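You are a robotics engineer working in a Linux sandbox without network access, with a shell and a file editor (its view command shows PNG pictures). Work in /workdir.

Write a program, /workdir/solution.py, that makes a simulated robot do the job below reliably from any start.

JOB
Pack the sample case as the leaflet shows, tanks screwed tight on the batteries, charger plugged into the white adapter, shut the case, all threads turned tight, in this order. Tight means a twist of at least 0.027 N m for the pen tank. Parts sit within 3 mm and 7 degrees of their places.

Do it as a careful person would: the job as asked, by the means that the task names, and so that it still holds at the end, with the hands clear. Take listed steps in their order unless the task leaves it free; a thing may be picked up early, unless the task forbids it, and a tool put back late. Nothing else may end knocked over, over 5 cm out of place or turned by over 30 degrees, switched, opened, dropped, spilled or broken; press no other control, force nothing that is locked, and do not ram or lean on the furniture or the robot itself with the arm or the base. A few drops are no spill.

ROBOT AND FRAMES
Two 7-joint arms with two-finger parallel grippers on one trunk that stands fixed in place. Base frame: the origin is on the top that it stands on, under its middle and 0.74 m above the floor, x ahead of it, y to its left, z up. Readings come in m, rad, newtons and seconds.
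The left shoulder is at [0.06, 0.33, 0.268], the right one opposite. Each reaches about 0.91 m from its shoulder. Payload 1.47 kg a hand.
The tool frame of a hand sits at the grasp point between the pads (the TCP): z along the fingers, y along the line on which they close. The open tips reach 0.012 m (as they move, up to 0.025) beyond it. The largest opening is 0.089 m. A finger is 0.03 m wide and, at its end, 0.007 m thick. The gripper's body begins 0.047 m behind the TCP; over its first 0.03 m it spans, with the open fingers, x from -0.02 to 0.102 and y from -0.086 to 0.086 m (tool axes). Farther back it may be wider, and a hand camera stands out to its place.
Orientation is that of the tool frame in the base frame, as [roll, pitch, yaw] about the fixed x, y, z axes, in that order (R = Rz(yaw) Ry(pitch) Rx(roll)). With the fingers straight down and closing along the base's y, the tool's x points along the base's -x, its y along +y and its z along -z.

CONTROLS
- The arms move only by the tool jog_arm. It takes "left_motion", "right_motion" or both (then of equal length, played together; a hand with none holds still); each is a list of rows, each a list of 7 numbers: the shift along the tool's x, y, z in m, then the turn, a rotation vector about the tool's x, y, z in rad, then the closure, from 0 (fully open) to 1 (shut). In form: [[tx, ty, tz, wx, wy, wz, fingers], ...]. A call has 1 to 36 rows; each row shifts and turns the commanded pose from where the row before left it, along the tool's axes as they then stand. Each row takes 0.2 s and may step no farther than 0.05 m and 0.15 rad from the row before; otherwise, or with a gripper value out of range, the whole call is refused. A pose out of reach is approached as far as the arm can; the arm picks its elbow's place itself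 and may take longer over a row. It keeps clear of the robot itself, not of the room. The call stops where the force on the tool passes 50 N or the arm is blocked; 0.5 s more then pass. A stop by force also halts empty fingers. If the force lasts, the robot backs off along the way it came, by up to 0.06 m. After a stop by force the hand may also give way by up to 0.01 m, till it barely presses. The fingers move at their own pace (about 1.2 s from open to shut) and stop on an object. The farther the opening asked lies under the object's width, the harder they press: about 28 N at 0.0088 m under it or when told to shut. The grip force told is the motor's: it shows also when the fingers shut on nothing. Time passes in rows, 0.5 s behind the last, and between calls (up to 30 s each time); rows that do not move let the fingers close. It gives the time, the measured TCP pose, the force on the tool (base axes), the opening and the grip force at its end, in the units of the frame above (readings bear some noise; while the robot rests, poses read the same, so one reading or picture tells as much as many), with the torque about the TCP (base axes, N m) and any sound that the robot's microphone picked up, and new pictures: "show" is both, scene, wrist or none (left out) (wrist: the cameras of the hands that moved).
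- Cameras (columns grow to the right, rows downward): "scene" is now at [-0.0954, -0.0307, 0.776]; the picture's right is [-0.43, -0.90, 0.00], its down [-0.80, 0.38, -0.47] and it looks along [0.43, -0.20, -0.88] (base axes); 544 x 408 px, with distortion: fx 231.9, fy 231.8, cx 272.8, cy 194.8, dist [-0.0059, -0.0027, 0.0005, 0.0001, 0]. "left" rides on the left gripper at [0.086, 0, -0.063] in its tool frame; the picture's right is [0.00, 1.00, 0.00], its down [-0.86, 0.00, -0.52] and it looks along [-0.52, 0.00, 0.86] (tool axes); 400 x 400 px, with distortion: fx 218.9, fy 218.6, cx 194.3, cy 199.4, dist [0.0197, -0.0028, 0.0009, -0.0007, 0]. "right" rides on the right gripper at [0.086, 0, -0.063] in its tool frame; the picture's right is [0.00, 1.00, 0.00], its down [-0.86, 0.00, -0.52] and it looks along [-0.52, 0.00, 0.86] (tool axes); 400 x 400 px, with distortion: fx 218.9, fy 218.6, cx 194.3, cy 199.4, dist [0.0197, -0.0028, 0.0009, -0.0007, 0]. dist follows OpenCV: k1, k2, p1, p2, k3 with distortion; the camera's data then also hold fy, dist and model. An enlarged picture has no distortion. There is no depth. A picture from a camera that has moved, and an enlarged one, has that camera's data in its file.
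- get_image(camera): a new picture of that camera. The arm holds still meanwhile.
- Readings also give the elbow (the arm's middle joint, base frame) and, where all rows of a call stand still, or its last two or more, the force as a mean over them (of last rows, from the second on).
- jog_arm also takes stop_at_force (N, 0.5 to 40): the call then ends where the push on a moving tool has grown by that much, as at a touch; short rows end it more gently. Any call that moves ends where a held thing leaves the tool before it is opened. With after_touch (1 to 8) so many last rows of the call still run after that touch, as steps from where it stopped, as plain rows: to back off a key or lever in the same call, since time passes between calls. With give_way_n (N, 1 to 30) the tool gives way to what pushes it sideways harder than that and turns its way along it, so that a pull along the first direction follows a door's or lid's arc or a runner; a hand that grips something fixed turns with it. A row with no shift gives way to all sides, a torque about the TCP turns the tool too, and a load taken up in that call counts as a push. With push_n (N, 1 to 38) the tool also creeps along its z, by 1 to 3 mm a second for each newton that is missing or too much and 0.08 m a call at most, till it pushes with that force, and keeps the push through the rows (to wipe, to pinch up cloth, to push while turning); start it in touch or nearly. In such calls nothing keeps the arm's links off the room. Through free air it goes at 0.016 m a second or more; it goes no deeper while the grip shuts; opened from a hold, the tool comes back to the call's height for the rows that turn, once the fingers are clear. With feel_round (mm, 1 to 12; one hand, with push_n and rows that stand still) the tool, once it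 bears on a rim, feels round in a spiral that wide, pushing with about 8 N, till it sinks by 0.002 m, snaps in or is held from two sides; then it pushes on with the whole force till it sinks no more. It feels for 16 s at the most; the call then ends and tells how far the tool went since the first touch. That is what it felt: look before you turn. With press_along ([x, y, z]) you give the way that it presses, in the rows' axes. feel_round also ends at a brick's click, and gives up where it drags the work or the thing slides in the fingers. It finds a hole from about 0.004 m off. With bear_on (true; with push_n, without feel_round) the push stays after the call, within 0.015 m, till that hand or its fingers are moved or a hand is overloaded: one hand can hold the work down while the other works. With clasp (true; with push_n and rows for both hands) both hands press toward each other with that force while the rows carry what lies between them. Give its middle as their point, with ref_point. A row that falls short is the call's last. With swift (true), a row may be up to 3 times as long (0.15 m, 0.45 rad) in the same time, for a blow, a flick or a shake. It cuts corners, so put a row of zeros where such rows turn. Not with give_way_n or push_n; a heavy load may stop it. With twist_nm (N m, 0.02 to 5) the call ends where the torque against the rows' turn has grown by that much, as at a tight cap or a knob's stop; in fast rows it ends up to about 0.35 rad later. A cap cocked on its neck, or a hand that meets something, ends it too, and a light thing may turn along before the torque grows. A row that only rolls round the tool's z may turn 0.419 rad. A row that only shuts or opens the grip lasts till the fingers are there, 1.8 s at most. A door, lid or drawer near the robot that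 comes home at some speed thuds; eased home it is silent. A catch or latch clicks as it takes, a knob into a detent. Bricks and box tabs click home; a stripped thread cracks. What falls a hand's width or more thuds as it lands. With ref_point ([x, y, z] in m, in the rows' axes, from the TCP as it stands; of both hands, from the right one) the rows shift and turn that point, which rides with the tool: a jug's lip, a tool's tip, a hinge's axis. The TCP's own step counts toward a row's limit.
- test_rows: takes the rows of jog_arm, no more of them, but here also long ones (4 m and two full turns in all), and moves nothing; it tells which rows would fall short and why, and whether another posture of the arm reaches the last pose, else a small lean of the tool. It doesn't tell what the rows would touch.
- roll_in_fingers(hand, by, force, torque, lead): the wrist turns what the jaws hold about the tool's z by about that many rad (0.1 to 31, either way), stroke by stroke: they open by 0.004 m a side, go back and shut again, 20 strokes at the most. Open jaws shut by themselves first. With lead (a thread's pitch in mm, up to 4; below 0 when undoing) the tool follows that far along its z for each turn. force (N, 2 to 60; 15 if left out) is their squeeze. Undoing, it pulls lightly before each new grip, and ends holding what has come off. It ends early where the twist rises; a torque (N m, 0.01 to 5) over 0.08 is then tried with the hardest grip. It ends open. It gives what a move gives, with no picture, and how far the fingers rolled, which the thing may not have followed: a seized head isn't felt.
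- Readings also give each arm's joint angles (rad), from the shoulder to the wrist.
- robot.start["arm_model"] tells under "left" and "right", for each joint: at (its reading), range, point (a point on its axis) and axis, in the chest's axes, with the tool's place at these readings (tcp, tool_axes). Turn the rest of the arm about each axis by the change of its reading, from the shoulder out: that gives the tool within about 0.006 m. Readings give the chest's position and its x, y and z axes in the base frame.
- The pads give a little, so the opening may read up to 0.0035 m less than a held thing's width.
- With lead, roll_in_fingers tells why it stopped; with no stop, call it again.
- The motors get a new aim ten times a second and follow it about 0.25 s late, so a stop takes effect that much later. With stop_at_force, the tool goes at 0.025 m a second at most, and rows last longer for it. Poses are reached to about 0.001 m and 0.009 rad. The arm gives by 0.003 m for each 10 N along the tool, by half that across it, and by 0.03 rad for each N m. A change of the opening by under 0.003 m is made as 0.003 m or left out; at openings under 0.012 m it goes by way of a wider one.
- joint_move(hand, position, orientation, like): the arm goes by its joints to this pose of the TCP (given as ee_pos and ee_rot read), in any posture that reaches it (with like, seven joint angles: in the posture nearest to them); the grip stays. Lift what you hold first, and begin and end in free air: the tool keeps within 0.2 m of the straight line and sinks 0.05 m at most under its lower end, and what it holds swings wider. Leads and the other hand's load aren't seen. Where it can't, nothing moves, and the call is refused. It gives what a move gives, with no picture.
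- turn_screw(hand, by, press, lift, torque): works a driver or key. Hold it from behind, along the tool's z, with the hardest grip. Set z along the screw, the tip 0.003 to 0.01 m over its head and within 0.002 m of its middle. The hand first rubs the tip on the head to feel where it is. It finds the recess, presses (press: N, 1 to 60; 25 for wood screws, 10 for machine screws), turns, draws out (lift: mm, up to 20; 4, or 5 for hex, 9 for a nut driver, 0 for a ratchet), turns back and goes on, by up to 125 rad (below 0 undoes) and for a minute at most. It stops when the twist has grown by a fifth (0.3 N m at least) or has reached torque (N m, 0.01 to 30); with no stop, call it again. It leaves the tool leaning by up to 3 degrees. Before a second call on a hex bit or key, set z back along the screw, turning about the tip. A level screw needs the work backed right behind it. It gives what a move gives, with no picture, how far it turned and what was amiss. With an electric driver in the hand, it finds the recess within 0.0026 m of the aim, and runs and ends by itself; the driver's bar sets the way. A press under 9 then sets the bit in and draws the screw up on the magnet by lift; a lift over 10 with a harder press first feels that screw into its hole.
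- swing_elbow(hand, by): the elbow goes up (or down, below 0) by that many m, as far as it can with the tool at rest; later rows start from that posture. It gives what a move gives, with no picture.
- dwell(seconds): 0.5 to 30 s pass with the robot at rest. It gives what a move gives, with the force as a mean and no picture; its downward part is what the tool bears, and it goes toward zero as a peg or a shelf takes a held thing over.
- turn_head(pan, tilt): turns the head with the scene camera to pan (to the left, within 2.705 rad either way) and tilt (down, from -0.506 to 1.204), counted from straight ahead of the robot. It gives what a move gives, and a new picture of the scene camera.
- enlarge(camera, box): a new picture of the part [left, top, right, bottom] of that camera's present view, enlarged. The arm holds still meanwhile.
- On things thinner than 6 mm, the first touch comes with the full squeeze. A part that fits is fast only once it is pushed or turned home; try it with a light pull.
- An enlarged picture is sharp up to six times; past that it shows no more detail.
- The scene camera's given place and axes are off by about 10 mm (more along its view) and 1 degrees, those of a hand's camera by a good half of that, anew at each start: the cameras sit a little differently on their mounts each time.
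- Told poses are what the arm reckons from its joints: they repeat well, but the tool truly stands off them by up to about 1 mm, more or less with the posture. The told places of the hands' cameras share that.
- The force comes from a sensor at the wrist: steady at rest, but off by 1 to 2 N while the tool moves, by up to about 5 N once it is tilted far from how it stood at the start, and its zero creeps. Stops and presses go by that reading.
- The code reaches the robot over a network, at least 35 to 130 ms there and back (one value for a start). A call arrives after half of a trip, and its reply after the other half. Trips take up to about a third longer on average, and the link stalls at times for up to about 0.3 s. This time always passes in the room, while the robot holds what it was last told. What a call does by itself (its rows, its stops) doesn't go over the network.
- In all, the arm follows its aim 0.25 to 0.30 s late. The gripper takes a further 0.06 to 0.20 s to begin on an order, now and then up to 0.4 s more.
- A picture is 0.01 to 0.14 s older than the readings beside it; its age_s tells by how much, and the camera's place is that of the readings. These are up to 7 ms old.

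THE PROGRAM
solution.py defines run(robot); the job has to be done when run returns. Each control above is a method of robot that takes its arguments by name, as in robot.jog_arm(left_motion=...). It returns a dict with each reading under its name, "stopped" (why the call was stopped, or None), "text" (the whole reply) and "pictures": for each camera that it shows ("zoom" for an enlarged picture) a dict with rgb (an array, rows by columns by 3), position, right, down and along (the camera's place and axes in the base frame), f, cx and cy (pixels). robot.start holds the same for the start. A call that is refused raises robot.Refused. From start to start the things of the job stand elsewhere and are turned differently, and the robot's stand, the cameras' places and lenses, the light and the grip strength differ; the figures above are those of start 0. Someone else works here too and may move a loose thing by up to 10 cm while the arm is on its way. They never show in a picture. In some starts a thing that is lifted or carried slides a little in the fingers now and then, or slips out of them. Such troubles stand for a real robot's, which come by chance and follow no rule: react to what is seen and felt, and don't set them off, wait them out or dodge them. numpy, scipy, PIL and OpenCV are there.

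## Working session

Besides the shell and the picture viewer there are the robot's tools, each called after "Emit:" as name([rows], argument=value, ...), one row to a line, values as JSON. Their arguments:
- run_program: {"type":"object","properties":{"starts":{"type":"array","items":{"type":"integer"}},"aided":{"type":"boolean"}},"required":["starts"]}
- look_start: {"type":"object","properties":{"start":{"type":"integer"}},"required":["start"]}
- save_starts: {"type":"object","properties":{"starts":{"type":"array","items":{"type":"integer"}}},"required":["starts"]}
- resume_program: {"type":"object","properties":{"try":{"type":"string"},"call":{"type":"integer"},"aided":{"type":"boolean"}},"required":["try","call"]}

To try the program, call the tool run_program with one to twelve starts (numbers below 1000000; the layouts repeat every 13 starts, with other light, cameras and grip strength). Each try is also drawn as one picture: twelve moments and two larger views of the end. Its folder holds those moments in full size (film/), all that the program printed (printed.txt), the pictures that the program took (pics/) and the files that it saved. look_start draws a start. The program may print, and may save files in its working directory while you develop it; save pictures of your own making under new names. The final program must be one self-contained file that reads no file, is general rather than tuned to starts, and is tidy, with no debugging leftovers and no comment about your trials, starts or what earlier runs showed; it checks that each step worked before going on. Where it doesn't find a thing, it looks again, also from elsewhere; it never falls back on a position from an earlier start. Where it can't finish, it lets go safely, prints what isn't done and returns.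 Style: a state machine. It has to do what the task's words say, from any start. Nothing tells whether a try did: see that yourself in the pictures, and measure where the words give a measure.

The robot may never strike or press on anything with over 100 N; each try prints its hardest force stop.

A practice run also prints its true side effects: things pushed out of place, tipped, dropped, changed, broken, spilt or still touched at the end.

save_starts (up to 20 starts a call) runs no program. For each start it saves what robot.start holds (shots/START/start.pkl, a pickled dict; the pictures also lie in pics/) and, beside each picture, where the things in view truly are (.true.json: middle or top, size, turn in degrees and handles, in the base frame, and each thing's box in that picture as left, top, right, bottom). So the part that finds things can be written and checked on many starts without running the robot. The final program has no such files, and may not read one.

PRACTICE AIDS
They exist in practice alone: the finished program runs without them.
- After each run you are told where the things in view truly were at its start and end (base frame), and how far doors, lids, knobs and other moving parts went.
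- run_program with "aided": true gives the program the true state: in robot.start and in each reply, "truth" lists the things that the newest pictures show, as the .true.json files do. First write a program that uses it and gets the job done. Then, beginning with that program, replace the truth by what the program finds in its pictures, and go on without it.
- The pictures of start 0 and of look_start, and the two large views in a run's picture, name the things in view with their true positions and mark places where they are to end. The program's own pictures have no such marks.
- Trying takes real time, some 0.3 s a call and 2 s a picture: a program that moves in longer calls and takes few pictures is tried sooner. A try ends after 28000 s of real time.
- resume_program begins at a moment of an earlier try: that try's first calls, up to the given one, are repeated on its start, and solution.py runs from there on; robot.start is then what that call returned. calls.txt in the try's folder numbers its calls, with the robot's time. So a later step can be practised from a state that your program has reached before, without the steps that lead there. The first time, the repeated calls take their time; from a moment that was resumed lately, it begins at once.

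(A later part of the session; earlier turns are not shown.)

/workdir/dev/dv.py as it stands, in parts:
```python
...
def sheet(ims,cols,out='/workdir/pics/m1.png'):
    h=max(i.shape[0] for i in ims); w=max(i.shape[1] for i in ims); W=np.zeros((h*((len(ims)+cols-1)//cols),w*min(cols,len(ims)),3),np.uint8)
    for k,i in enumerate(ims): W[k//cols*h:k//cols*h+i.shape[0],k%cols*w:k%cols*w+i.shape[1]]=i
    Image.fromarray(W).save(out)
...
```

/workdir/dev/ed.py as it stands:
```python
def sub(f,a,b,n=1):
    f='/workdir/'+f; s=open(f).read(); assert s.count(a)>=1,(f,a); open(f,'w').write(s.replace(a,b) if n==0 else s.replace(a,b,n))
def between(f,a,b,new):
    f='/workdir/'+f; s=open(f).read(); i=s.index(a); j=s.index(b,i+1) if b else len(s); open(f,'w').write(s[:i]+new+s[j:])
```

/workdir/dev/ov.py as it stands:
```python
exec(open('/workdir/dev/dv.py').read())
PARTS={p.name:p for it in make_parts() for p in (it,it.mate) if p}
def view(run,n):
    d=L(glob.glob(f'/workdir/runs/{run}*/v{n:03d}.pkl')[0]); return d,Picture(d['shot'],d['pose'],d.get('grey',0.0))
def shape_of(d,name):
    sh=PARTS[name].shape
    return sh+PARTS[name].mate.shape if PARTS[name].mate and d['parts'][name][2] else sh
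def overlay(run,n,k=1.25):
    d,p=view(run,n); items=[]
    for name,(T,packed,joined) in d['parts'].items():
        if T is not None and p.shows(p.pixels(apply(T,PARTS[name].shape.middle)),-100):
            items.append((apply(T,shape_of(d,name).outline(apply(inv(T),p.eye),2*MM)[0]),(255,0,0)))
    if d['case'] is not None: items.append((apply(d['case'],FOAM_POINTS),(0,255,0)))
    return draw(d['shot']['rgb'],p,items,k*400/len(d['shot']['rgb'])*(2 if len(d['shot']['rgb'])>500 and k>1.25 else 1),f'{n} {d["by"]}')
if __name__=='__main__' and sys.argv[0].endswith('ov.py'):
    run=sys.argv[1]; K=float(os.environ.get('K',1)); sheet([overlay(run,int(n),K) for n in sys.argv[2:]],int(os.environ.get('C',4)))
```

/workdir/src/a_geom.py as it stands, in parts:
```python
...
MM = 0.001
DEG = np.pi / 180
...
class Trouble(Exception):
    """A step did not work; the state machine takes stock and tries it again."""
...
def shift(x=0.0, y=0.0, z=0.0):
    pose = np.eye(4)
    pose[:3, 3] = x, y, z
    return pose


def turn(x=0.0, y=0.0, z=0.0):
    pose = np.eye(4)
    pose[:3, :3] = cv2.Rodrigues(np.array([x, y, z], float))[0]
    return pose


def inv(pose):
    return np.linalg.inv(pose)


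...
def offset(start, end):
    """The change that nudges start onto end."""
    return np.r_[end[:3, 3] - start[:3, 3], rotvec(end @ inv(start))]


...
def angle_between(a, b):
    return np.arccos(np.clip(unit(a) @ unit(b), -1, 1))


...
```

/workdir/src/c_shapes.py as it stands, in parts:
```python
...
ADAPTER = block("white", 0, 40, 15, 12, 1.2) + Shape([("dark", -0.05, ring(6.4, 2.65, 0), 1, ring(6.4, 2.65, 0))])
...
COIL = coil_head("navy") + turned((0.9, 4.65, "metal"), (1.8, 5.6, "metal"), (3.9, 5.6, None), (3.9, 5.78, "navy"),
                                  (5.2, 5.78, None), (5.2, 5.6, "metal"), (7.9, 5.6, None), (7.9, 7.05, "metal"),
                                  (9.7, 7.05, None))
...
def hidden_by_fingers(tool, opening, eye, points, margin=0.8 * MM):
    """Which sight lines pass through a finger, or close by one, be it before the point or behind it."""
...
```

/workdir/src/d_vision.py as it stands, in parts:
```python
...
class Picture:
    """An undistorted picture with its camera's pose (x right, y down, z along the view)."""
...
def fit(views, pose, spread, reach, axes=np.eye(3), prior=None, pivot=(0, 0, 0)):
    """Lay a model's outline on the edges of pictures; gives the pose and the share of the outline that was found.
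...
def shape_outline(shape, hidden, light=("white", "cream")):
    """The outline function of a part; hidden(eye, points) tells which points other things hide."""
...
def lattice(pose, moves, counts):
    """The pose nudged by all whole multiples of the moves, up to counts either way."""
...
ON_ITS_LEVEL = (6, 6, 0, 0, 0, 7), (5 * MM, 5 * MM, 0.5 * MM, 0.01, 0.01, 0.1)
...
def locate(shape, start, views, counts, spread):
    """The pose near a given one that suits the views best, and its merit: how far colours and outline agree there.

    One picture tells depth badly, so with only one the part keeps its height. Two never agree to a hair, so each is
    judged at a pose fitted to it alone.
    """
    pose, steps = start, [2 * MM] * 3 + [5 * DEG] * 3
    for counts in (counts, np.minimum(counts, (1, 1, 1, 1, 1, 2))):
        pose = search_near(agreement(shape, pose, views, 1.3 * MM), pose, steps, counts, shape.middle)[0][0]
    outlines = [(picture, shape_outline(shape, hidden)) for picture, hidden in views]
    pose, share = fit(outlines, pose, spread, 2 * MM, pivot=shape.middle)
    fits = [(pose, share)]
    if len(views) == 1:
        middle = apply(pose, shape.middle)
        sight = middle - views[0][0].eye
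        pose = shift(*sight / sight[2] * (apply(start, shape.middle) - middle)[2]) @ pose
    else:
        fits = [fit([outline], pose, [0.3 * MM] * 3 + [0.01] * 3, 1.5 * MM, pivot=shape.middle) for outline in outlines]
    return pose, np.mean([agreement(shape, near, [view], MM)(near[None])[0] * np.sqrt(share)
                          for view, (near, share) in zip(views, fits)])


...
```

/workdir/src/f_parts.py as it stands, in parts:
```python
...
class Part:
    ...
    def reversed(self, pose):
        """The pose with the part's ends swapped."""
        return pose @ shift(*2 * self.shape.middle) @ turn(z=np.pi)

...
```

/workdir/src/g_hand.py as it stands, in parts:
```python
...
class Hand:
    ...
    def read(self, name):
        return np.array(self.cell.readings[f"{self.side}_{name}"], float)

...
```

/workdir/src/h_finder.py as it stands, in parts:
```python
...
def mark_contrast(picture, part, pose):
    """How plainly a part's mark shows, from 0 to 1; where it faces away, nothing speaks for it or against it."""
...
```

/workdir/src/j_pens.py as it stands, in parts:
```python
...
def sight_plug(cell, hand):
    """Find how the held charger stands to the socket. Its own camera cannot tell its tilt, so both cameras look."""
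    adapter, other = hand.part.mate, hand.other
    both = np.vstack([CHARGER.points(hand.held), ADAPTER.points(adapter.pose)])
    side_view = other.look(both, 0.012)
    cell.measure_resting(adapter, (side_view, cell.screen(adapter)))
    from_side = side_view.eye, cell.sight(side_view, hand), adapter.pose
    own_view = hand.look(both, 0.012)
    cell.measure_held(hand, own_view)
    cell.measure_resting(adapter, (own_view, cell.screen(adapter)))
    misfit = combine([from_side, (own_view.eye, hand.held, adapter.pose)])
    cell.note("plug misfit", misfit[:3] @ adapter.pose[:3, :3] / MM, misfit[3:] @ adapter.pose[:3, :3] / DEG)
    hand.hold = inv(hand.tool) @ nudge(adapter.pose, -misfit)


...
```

View /workdir/pics/m1.png

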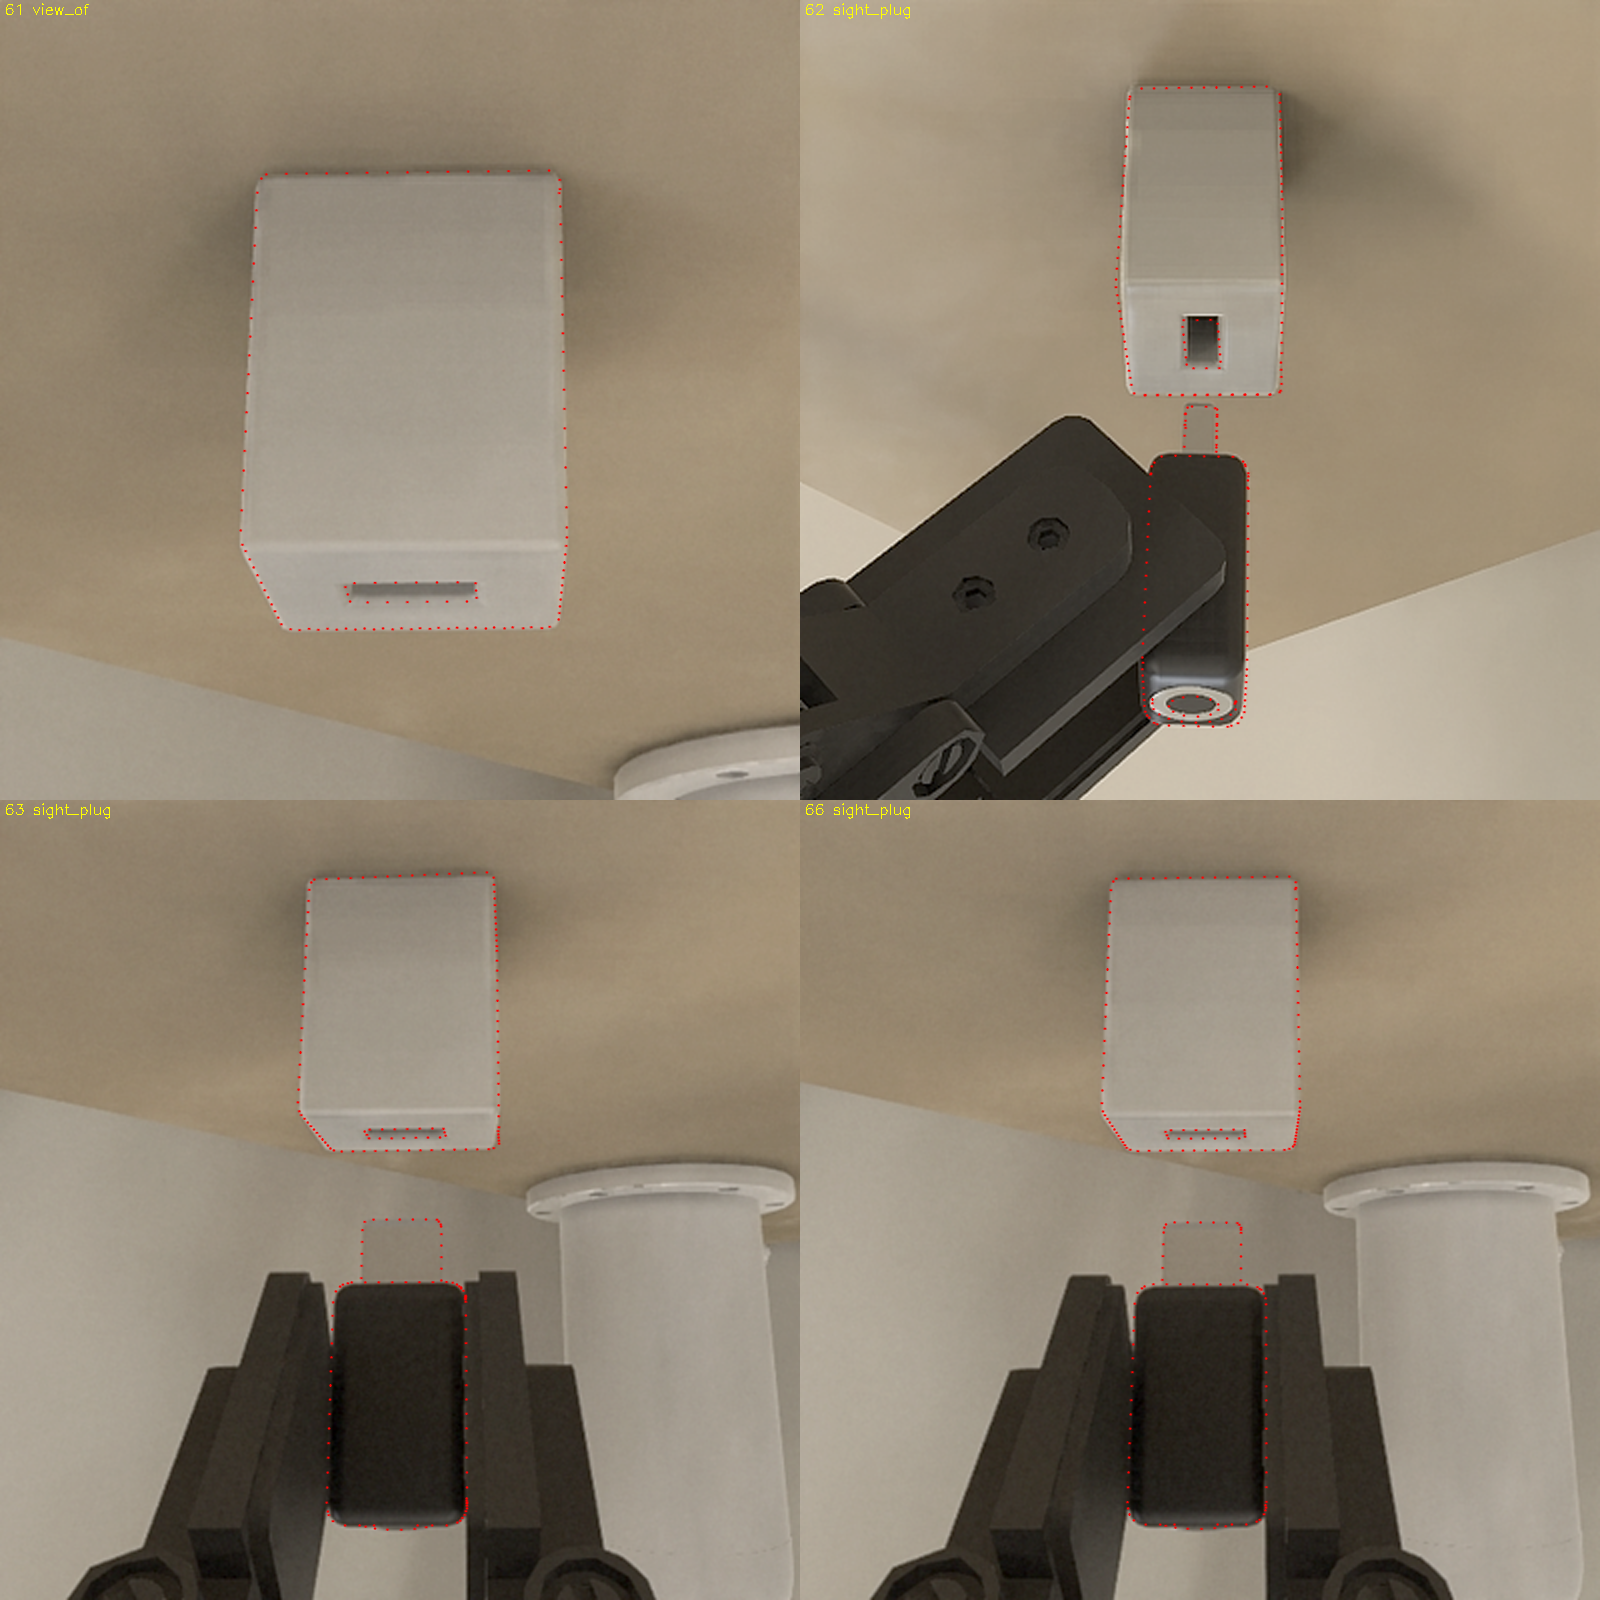

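```bash
cd /workdir; cat > dev/t47.py <<'E'
exec(open('/workdir/dev/ov.py').read())
np.set_printoptions(precision=2,suppress=True,linewidth=190)
import re
for run in sys.argv[1:]:
    log=open(run+'/log.txt').read()
    ns=[int(n) for n in re.findall(r'v(\d+) plug misfit',log)][:2]
    for n in ns:
        out=[]; ref=None
        for k in (n-2,n-1,n):
            d=L(f'{run}/v{k:03d}.pkl'); p=Picture(d['shot'],d['pose'],d['grey']); T=d['parts']['white adapter'][0]
            if T is None: continue
            if ref is None: ref=T
            hid=lambda e,q: np.any([hidden_by_fingers(t,o,e,q,.8*MM) for t,o,_,_ in d['hands'].values()],0)
            ol=[(p,shape_outline(ADAPTER,hid))]; mid=shift(*ADAPTER.middle); R=[]
            for a in (-4,0,4):
                s=T@mid; s[:3,:3]=(turn(z=a*DEG)@ref)[:3,:3]; s=s@inv(mid)
                q,sh=fit(ol,s,ON_ITS_LEVEL[1],2*MM,pivot=ADAPTER.middle)
                R.append('%+.1f(%.2f)'%(offset(ref,q)[5]/DEG,sh))
            out.append('was %+.1f: '%(offset(ref,T)[5]/DEG)+' '.join(R))
        print(run[-11:],' | '.join(out))
E
python3 dev/t47.py runs/038_* runs/037_* runs/034_* 2>&1 | cut -c1-190
```

```text
038_start65 was +0.0: +0.1(0.77) +0.1(0.77) +0.1(0.77) | was -0.1: -3.4(0.69) -0.1(0.85) -0.1(0.85) | was -0.1: -0.2(0.83) -0.2(0.83) -0.1(0.83)
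038_start65 was +0.0: +0.1(0.76) +0.1(0.76) +0.1(0.76) | was -0.5: -3.8(0.62) -0.5(0.80) -0.5(0.80) | was -0.5: -0.5(0.83) -0.5(0.83) -0.5(0.83)
038_start66 was +0.0: -0.0(0.78) -0.0(0.78) -0.0(0.78) | was -0.1: -0.1(0.88) -0.1(0.88) +3.1(0.69) | was -0.1: -0.1(0.92) -0.0(0.92) -0.0(0.92)
038_start67 was -0.0: -0.0(0.85) -0.0(0.87) -0.0(0.86) | was -0.2: -3.5(0.61) -0.2(0.80) +2.8(0.79) | was -0.1: -0.3(0.85) -0.3(0.85) -0.3(0.85)
038_start68 was -0.0: +0.1(0.80) +0.1(0.81) +0.1(0.80) | was +0.2: -3.1(0.70) +0.2(0.89) +4.0(0.57) | was -0.3: -0.3(0.86) -0.3(0.87) -0.3(0.87)
038_start69 was -0.0: -0.0(0.79) -0.0(0.79) +4.4(0.54) | was +3.5: +0.4(0.85) +0.4(0.86) +3.5(0.65) | was +5.2: -0.1(0.83) -0.1(0.83) -0.1(0.84)
038_start69 was +0.0: -0.2(0.73) -0.2(0.74) -0.2(0.70) | was +3.7: -0.2(0.83) -0.2(0.83) +3.7(0.59) | was +4.5: -0.1(0.89) -0.1(0.89) -0.1(0.89)
038_start70 was -0.0: -0.0(0.78) -0.0(0.79) +3.0(0.59) | was +3.0: -0.0(0.87) -0.0(0.87) +3.2(0.65) | was +3.4: -0.4(0.80) -0.4(0.80) +3.4(0.70)
038_start70 was -0.0: -0.0(0.79) -0.0(0.79) -0.0(0.79) | was +3.6: +0.0(0.82) +0.0(0.82) +3.7(0.57) | was +0.2: +0.3(0.76) +0.3(0.77) +3.9(0.73)
037_start58 was +0.0: +0.2(0.81) +0.2(0.82) -0.1(0.84) | was -0.4: -3.8(0.71) -0.4(0.87) -0.4(0.88) | was -0.1: -0.2(0.84) -0.2(0.84) -0.2(0.84)
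037_start59 was -0.0: +0.1(0.77) +0.1(0.77) +0.1(0.77) | was -0.1: -0.2(0.84) -0.1(0.85) +3.0(0.61) | was -0.1: -0.1(0.90) -0.1(0.90) -0.1(0.90)
037_start62 was -0.0: -0.0(0.79) -0.0(0.80) +0.0(0.79) | was -0.1: -3.0(0.71) -0.1(0.86) +3.2(0.68) | was +0.0: +0.0(0.90) +0.1(0.90) +0.1(0.89)
037_start63 was +0.0: +0.0(0.78) +0.0(0.78) +0.0(0.78) | was -0.3: -0.3(0.88) -0.3(0.87) +3.3(0.60) | was -0.4: -0.4(0.91) -0.4(0.91) -0.3(0.91)
034_start41 was -0.0: +0.0(0.85) +0.0(0.85) +0.0(0.85) | was -0.0: -3.0(0.64) +0.1(0.88) +0.2(0.90) | was -0.1: -0.2(0.79) -0.1(0.80) -0.1(0.80)
034_start42 was -0.0: -0.0(0.79) -0.0(0.79) +0.0(0.79) | was +2.5: -0.1(0.84) -0.1(0.84) +3.8(0.60) | was -0.8: -0.8(0.81) -0.8(0.83) -0.8(0.83)
034_start46 was -0.0: -0.0(0.77) -0.0(0.76) -0.0(0.77) | was +0.1: -3.2(0.78) -0.0(0.80) +3.8(0.62) | was -0.2: -0.2(0.86) -0.2(0.87) -0.1(0.86)
034_start47 was +0.0: -0.2(0.84) -0.2(0.84) -0.2(0.85) | was +0.2: -3.4(0.64) +0.2(0.86) +3.1(0.68) | was -0.1: -0.1(0.83) -0.0(0.84) +0.0(0.84)
034_start48 was +0.0: +0.0(0.82) +0.0(0.82) +0.0(0.82) | was -0.2: -2.7(0.75) -0.2(0.87) +0.5(0.75) | was -0.1: +0.0(0.90) +0.1(0.89) +0.0(0.90)
034_start49 was -0.0: -4.0(0.58) -0.0(0.87) -0.0(0.88) | was -0.7: -3.0(0.75) -0.7(0.87) -0.7(0.87) | was -0.3: -3.6(0.69) -0.2(0.84) -0.2(0.84)
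034_start51 was +0.0: -0.0(0.79) -0.0(0.78) +0.0(0.79) | was +3.2: -0.2(0.87) -0.2(0.87) +3.2(0.61) | was +0.0: -0.0(0.79) -0.0(0.79) +0.0(0.80)
034_start60 was -0.0: -0.0(0.76) -0.0(0.76) -0.0(0.77) | was -0.0: -2.6(0.75) -0.0(0.87) +4.1(0.63) | was -0.2: -0.1(0.90) -0.1(0.90) -0.1(0.90)
```

```bash
cd /workdir; cat > dev/t48.py <<'E'
exec(open('/workdir/dev/ov.py').read())
import re
A=PARTS['white adapter']
for run in sys.argv[1:]:
    log=open(run+'/log.txt').read()
    ns=[int(n) for n in re.findall(r'v(\d+) plug misfit',log)][:2]
    for n in ns:
        out=[]
        for k in (n-2,n-1,n):
            d=L(f'{run}/v{k:03d}.pkl'); p=Picture(d['shot'],d['pose'],d['grey']); T=d['parts']['white adapter'][0]
            if T is not None: out.append('%.2f(%.0f)'%(mark_contrast(p,A,T),angle_between(-T[:3,0],p.eye-T[:3,3])/DEG))
        print(run[-11:],*out)
d,p=view('038_start65',60); T=view('038_start65',61)[0]['parts']['white adapter'][0]
print(mark_contrast(p,A,T),mark_contrast(p,A,A.reversed(T)))
sheet([overlay('038_start65',n,1) for n in (59,60,61,62)],4)
E
python3 dev/t48.py runs/038_* runs/037_* runs/034_* runs/032_* 2>&1 | cut -c1-190
```

```text
038_start65 0.00(69) 0.02(55) 0.01(74)
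038_start65 0.00(70) 0.00(55) 0.07(73)
038_start66 1.00(70) 1.00(54) 1.00(77)
038_start67 1.00(63) 1.00(54) 1.00(70)
038_start68 1.00(67) 1.00(55) 0.78(75)
038_start69 1.00(71) 1.00(56) 0.77(74)
038_start69 1.00(72) 1.00(56) 0.92(75)
038_start70 1.00(69) 1.00(55) 1.00(74)
038_start70 1.00(70) 1.00(55) 1.00(75)
037_start58 1.00(72) 1.00(55) 0.91(76)
037_start59 1.00(70) 1.00(55) 1.00(77)
037_start62 1.00(71) 1.00(55) 0.91(76)
037_start63 1.00(69) 1.00(55) 1.00(76)
034_start41 1.00(64) 1.00(54) 1.00(70)
034_start42 1.00(69) 1.00(55) 1.00(73)
034_start46 1.00(68) 1.00(55) 0.97(75)
034_start47 0.95(74) 1.00(54) 0.80(78)
034_start48 1.00(66) 1.00(55) 0.62(74)
034_start49 0.73(72) 1.00(55) 0.47(76)
034_start51 1.00(67) 1.00(55) 1.00(71)
034_start60 1.00(69) 1.00(54) 0.92(76)
032_start39 1.00(68) 1.00(54) 0.84(76)
032_start40 0.45(75) 1.00(54) 0.51(78)
032_start41 1.00(64) 1.00(54) 1.00(72)
032_start43 1.00(69) 1.00(54) 0.83(76)
032_start44 1.00(69) 1.00(54) 0.59(75)
032_start45 0.83(73) 1.00(55) 0.34(76)
032_start47 1.00(66) 1.00(54) 1.00(72)
032_start50 1.00(70) 1.00(54) 0.81(78)
0.35 0.50512403
```

View /workdir/pics/m1.png

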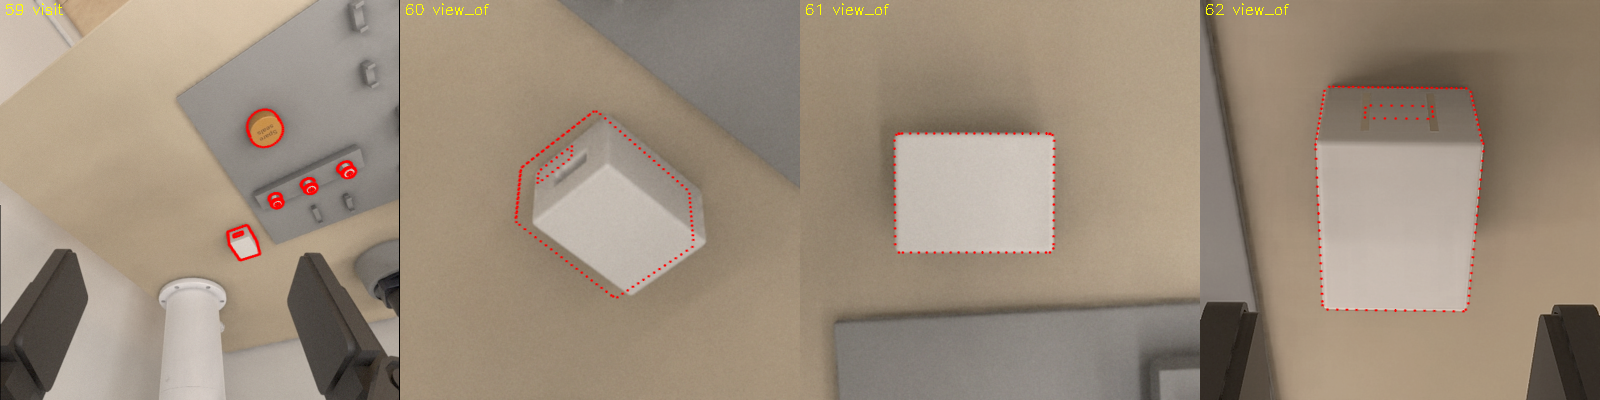

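```bash
cd /workdir; python3 - <<'E'
exec(open('dev/ed.py').read())
sub('src/d_vision.py','''    pose, share = fit(outlines, pose, spread, 2 * MM, pivot=shape.middle)
    fits = [(pose, share)]
''','''    swung = lattice(pose @ shift(*shape.middle), [(0, 0, 0, 0, 0, 3.5 * DEG)], [1])[[1, 0, 2]] @ shift(*-shape.middle)
    pose, share = max((fit(outlines, near, spread, 2 * MM, pivot=shape.middle) for near in swung),
                      key=lambda fitted: fitted[1])
    fits = [(pose, share)]
''')
sub('src/j_pens.py','''    from_side = side_view.eye''','''    if mark_contrast(side_view, adapter, adapter.pose) < 0.3:
        adapter.pose = adapter.reversed(adapter.pose)
        raise Trouble("the adapter stands with its socket down")
    from_side = side_view.eye''')
E
sed -n 129,161p src/c_shapes.py; awk '/DROP coil 3/{f=1} f{print}' runs/038_start65/log.txt | grep -v "still" | cut -c1-150 | head -60;  K=1 C=4 python3 dev/ov.py 038_start65 149 150 151 152 153 155 156 157; cp pics/m1.png pics/m2.png;  K=1 C=4 python3 dev/ov.py 038_start68 80 81 82 85 88 91 94 97
```

```text
def coil_head(ring_colour):
    return turned((9.7, 7.2, "metal"), (9.8, 7.2, None), (9.8, 6.47, "metal"), (19.1, 6.47, None),
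                  (19.1, 6.65, ring_colour), (20.6, 6.65, None), (20.6, 6.47, "white"), (21.1, 6.47, "white"),
                  (22, 5.55, None), (21, 2.53, "black"), (22.05, 2.53, None))


# On the rack a coil's stem is hidden, and from above its ring shows no colour.
RACKED_COIL = coil_head("dark") + turned((0.9, 4.6, "outside"), (8, 4.6, None))
COIL = coil_head("navy") + turned((0.9, 4.65, "metal"), (1.8, 5.6, "metal"), (3.9, 5.6, None), (3.9, 5.78, "navy"),
                                  (5.2, 5.78, None), (5.2, 5.6, "metal"), (7.9, 5.6, None), (7.9, 7.05, "metal"),
                                  (9.7, 7.05, None))


def finger_boxes(opening):
    """The two fingers' plates, backings and knuckles, and the palm, in the tool frame: middle and half sizes."""
    half, tip = opening / 2, finger_tip(opening)
    side = [(half + 0.0035, tip - 0.03, (0.016, 0.0035, 0.03)), (half + 0.012, tip - 0.043, (0.008, 0.006, 0.035)),
            (half + 0.014, tip - 0.05, (0.012, 0.008, 0.018)), (0.026 + 0.8 * half, -0.045, (0.012, 0.018, 0.013))]
    palm = (0, 0, -0.065), (0.022, 0.12, 0.019)
    return [((0, sign * y, z), size) for y, z, size in side for sign in (1, -1)] + [palm]


def hidden_by_fingers(tool, opening, eye, points, margin=0.8 * MM):
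    """Which sight lines pass through a finger, or close by one, be it before the point or behind it."""
    eye, points = apply(inv(tool), eye), apply(inv(tool), points)
    rate = points - eye + 1e-12
    hidden = np.zeros(len(points), bool)
    for middle, half in finger_boxes(opening):
        a, b = (np.subtract(middle, half) - margin - eye) / rate, (np.add(middle, half) + margin - eye) / rate
        hidden |= np.minimum(a, b).max(1).clip(0) < np.maximum(a, b).min(1)
    return hidden


DROP coil 3 joined left [0.25 0.05 0.08] in case [-0.11  0.25  0.05]
  TROUBLE the coil 3 slipped out of the left hand [call 1162]
RECOVER coil 3 [call 1162, t 1653, real 2270]
SEARCH coil 3 [call 1162, t 1653, real 2270]
    v146 find coil 3 [0.29 0.22 0.18 0.12 0.11]
    v147 find coil 3 [0.5  0.32 0.16 0.15 0.15]
    v148 find coil 3 [0.28 0.22 0.13 0.1  0.09]
    v148 find coil 3 [0.5  0.32 0.29 0.28 0.22]
PINPOINT coil 3 [call 1182, t 1671, real 2303]
    v150 pinpoint [0.65 0.6  0.49 0.47] 0.65 [305.38 106.67  11.64] [-0.8  -0.6  -0.07]
PICK coil 3 [call 1190, t 1690, real 2324]
    v150 pick coil 3 None None inf
    v150 detour left 0.01 [ 0.29  0.19 -0.  ] [-0.  0.  1.]
    v151 resting coil 3 0.61 [-0.52 -0.69 -0.   -0.05  0.09 -0.18]
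PUT_DOWN coil 3 [call 1204, t 1721, real 2349]
    v152 held coil 3 0.67 0.67 [ 0.43  0.08 -1.88  0.02 -0.58 -0.1 ]
        true spare coil [-0.32  0.66  1.12] tilt 1 vs 0.15
  TROUBLE the left hand met something on its way to the table [call 1209]
RECOVER coil 3 [call 1209, t 1729, real 2359]
PUT_DOWN coil 3 [call 1211, t 1732, real 2361]
    v153 held coil 3 0.69 0.67 [ 0.05  0.07 -1.94  0.01 -0.53 -0.01]
        true spare coil [ 0.5  -0.18  0.64] tilt 1 vs 0.14
PICK coil 3 [call 1218, t 1743, real 2372]
    v153 pick coil 3 left 1 2.24
    v154 resting coil 3 0.67 [ 0.02  0.77 -0.   -0.12  0.04  0.  ]
  TROUBLE the left hand met something on its way to the coil 3 [call 1226]
RECOVER coil 3 [call 1226, t 1751, real 2378]
PINPOINT coil 3 [call 1228, t 1755, real 2380]
    v156 pinpoint [0.74 0.72 0.32 0.31] 0.74 [290.07 185.47   9.81] [-0.01  0.    1.  ]
PICK coil 3 [call 1236, t 1764, real 2394]
    v156 pick coil 3 left 0 2.28
    v157 resting coil 3 0.61 [ 0.42 -0.68 -0.    1.57  0.66  0.01]
  TROUBLE the left hand met something on its way to the coil 3 [call 1242]
RECOVER coil 3 [call 1242, t 1779, real 2401]
PINPOINT coil 3 [call 1244, t 1782, real 2403]
    v159 pinpoint [0.74 0.73 0.73 0.32] 0.74 [290.45 185.19  10.5 ] [-0.02  0.02  1.  ]
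PICK coil 3 [call 1252, t 1792, real 2417]
    v159 pick coil 3 left 0 2.32
    v160 resting coil 3 0.5 [ 0.49 -0.42 -0.   -1.49 -0.35 -0.02]
  TROUBLE the left hand met something on its way to the coil 3 [call 1259]
RECOVER coil 3 [call 1259, t 1807, real 2426]
PINPOINT coil 3 [call 1261, t 1811, real 2428]
    v162 pinpoint [0.75 0.74 0.41 0.29] 0.75 [290.22 185.35  10.4 ] [-0.02  0.    1.  ]
PICK coil 3 [call 1269, t 1821, real 2442]
    v162 pick coil 3 left 1 2.66
    v163 resting coil 3 0.79 [ 0.09  0.44 -0.   -1.27 -0.01 -0.02]
  TROUBLE the left hand met something on its way to the coil 3 [call 1276]
RECOVER coil 3 [call 1276, t 1840, real 2452]
PINPOINT coil 3 [call 1278, t 1843, real 2453]
    v165 pinpoint [0.74 0.74 0.25 0.21] 0.74 [290.33 185.19  10.47] [-0.02  0.    1.  ]
PICK coil 3 [call 1285, t 1851, real 2466]
    v165 pick coil 3 right 0 3.56
    v166 resting coil 3 0.61 [ 0.91 -0.56  0.    0.32  1.7   0.  ]
PLACE coil 3 [call 1299, t 1878, real 2482]
    v167 case 0.97 [-1.45 -1.14  0.32  0.03  0.1  -0.21]
    v168 held coil 3 0.83 0.83 [ 0.48 -0.07 -3.42  0.39 -0.32 -0.39]
        true spare coil [ 1.32 -0.04 -1.17] tilt 1 vs 0.6
    v169 held coil 3 0.78 0.83 [ 0.04 -0.03 -3.44  0.36 -0.16 -0.34]
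        true spare coil [0.26 0.1  0.  ] tilt 1 vs 0.31
    v169 seat coil 3 [ 0.11  0.46 -0.79] [0.3 1.3 1.5] fd 0.0
```

View /workdir/pics/m2.png

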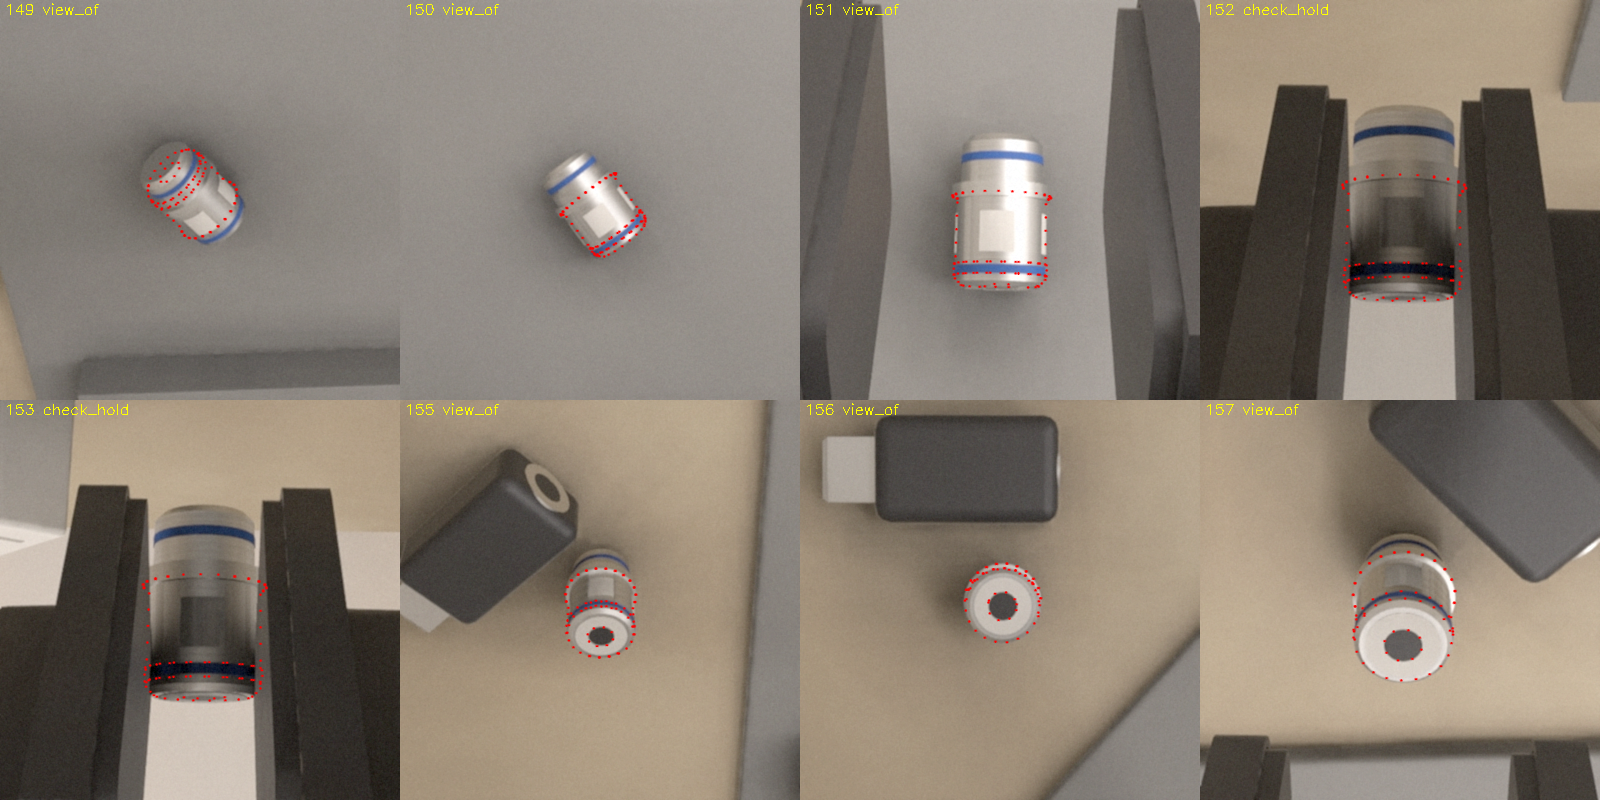

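View /workdir/pics/m1.png

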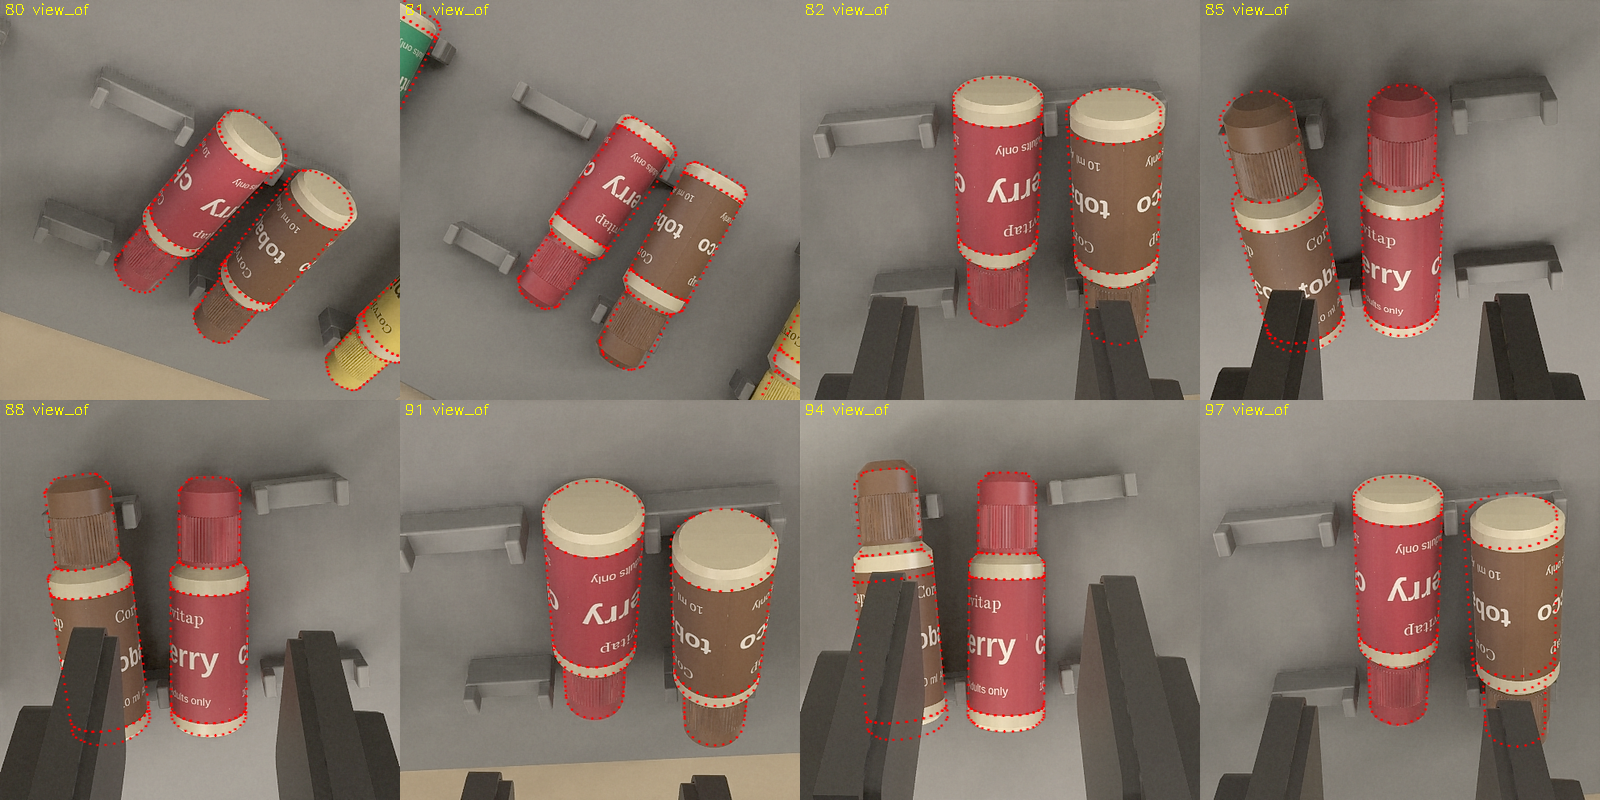

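```bash
cd /workdir; awk '/DROP coil 1/{f=1} f{print}' runs/038_start68/log.txt | grep -v "still" | cut -c1-170 | head -70; cat runs/038_start68/printed.txt | tail; tail -3 runs/038_start68/calls.txt | cut -c1-200
```

```text
DROP coil 1 joined right [ 0.34 -0.08  0.08] in case [0.04 0.17 0.05]
  TROUBLE the coil 1 slipped out of the right hand [call 882]
RECOVER coil 1 [call 882, t 1455, real 2161]
SEARCH coil 1 [call 882, t 1455, real 2161]
    v129 find coil 1 [0.59 0.39 0.19 0.08 0.07]
PINPOINT coil 1 [call 889, t 1461, real 2171]
    v131 pinpoint [0.63 0.62 0.59 0.59] 0.63 [332.78 -21.03  11.88] [-0.14  0.99  0.04]
PICK coil 1 [call 899, t 1478, real 2196]
    v131 pick coil 1 None None inf
    v131 detour left 0.01 [ 0.41 -0.03  0.01] [0.71 0.71 0.  ]
    v132 resting coil 1 0.34 [ 1.12  0.52  0.   -1.49 -0.35  2.69]
    [911] stop jog_arm: stopped in row 5 (left hand): the held thing left the tool; the commanded pose is now the measured one
  TROUBLE the coil 1 slipped out of the left hand [call 911]
RECOVER coil 1 [call 911, t 1500, real 2215]
SEARCH coil 1 [call 913, t 1502, real 2217]
    v133 find coil 1 [0.5  0.42 0.27 0.26 0.13]
    v134 find coil 1 [0.56 0.49 0.2  0.19 0.03]
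PINPOINT coil 1 [call 928, t 1518, real 2240]
    v136 pinpoint [0.68 0.67 0.64 0.62] 0.68 [331.82 -24.21  12.26] [-0.18  0.98  0.09]
PICK coil 1 [call 938, t 1533, real 2261]
    v136 pick coil 1 None None inf
    v136 detour right 0.01 [ 0.42 -0.02 -0.  ] [-0.  0.  1.]
    v137 resting coil 1 0.36 [-2.1   1.06  0.   -0.65 -0.26  1.44]
PUT_DOWN coil 1 [call 950, t 1562, real 2279]
    v138 held coil 1 0.64 0.59 [-0.13  0.07 -2.39 -0.02  0.96  0.07]
        true spare coil [-0.33  1.25  0.62] tilt 178 vs 0.19
PICK coil 1 [call 957, t 1574, real 2289]
    v138 pick coil 1 left 1 1.77
    v139 resting coil 1 0.19 [ 0.27 -0.84 -0.   -0.27 -0.07  0.  ]
  TROUBLE the coil 1 is not where it was [call 963]
RECOVER coil 1 [call 963, t 1583, real 2294]
SEARCH coil 1 [call 963, t 1583, real 2294]
    v140 find coil 1 [0.22 0.09 0.06 0.  ]
    v141 find coil 1 [0.26 0.16 0.16 0.15 0.13]
    v142 find coil 1 [0.22 0.21 0.16 0.11 0.09]
    v142 find coil 1 [0.26 0.22 0.22 0.21 0.16]
    v143 find coil 1 [0.22 0.2  0.12 0.11 0.1 ]
    v144 find coil 1 [0.12 0.11 0.09 0.07 0.06]
    v145 find coil 1 [0.12 0.11 0.09]
    v146 find coil 1 [0.17 0.17 0.17 0.16 0.12]
    v147 find coil 1 [0.19 0.18 0.12 0.1  0.08]
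    v147 find coil 1 [0.26 0.22 0.22 0.22 0.21]
PINPOINT coil 1 [call 1032, t 1672, real 2419]
  TROUBLE no camera gets to the place [call 1037]
RECOVER coil 1 [call 1037, t 1701, real 2433]
SEARCH coil 1 [call 1037, t 1701, real 2433]
    v149 find coil 1 [0.11 0.09 0.08 0.08 0.07]
    v150 find coil 1 [0.15 0.08 0.05 0.   0.  ]
    v151 find coil 1 [0.14 0.1  0.08 0.08 0.08]
    v151 find coil 1 [0.15 0.14 0.11 0.1  0.09]
    v152 find coil 1 [0.22 0.11 0.09 0.04]
    v153 find coil 1 [0.17 0.17 0.12 0.12 0.12]
    v154 find coil 1 [0.23 0.19 0.13 0.06 0.05]
    v155 find coil 1 [0.21 0.19 0.18 0.15 0.14]
    v156 find coil 1 [0.14 0.11 0.09 0.08 0.08]
    v156 find coil 1 [0.23 0.22 0.21 0.19 0.19]
PINPOINT coil 1 [call 1099, t 1775, real 2540]
    v158 pinpoint [0.31 0.25 0.17 0.16] 0.31 [416.08 -26.53  10.96] [-0.09 -0.04  1.  ]
  TROUBLE the coil 1 is not made out where it seemed to be [call 1107]
RECOVER coil 1 [call 1107, t 1808, real 2562]
SEARCH coil 1 [call 1107, t 1808, real 2562]
    v159 find coil 1 [0.24 0.07]
    v160 find coil 1 [0.14 0.13 0.13 0.11 0.1 ]
    v161 find coil 1 [0.14 0.1  0.09 0.09 0.06]
    v161 find coil 1 [0.24 0.14 0.14 0.13 0.13]
    v162 find coil 1 [0.09 0.09 0.09 0.07 0.05]
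    v163 find coil 1 [0.23 0.13 0.1  0.08 0.07]
    v164 find coil 1 [0.17 0.  ]
    v165 find coil 1 [0.14 0.13 0.09 0.08 0.08]
    v166 find coil 1 [0.21 0.19 0.16 0.12 0.1 ]
1361 2176.1 s jog_arm
1362 2178.5 s joint_move
1363 2180.8 s joint_move
```

```bash
cd /workdir; python3 - <<'E'
exec(open('dev/ed.py').read())
sub('dev/ov.py',"    sh=PARTS[name].shape\n","    sh=PARTS[name].shape\n    if 'coil' in name and os.environ.get('FULL'): sh=COIL\n")
E
FULL=1 K=1 C=4 python3 dev/ov.py 038_start68 130 131 132 135 136 137 138 139 157 158 140 141; cat dev/t43.py
```

```text
# pinpoint replay on all saved pairs of runs: t43.py RUN[,RUN] [starts]   (env N=name filter)
exec(open('/workdir/dev/t29.py').read())
import re
Cell.note=lambda *a:0
for run in sys.argv[1].split(','):
  for f in sorted(glob.glob(f'/workdir/runs/{run}_start*/log.txt')):
    r=f.split('/')[-2]
    if sys.argv[2:] and r[-2:] not in sys.argv[2:]: continue
    T=open(f).read().split('\n'); name=None; seen=set()
    for l in T:
        m=re.match(r'\s+v\d+ find (.*?) \[',l)
        if m: name=m.group(1)
        m=re.match(r'\s+v(\d+) pinpoint (.*)',l)
        if not m or m.group(1) in seen or os.environ.get('N','') not in name: continue
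        seen.add(m.group(1)); n=int(m.group(1)); (d0,p0),(d1,p1)=view(r,n-1),view(r,n)
        c0,c=cell_of(d0),cell_of(d1); c.case_known=True; c.lid_angle=98*DEG; fd=Finder(c)
        try: part=next(q for q in c.parts if q.name==name); q0=next(q for q in c0.parts if q.name==name)
        except StopIteration: continue
        part.shape=COIL if part.shape is RACKED_COIL else part.shape; part.pose=q0.pose; part.known=False
        if part.pose is None: continue
        views=[(p0,c0.screen(q0)),(p1,c.screen(part))]; t0=time.time()
        found=[x for h in fd.deep_hunches(views,part) for x in fd.examine(views,part,h,ANYHOW)]
        merit,pose=likeliest(part,found)
        mid=apply(pose,part.shape.middle) if pose is not None else part.centre
        t=min(d1['truth'],key=lambda t:np.linalg.norm(mid-t['centre']))
        print(r,n,name,'merit %.2f'%merit,[round(float(agreement(part.shape,pose,[v],MM)(pose[None])[0]),2) for v in views] if pose is not None else '',t['name'][:14],((mid-t['centre'])*1e3).round(1),'tilt',t.get('tilt'),'vs %.0f'%np.degrees(np.arccos(abs(pose[2,0]))) if pose is not None else '','%.0fs'%(time.time()-t0),flush=True)
```

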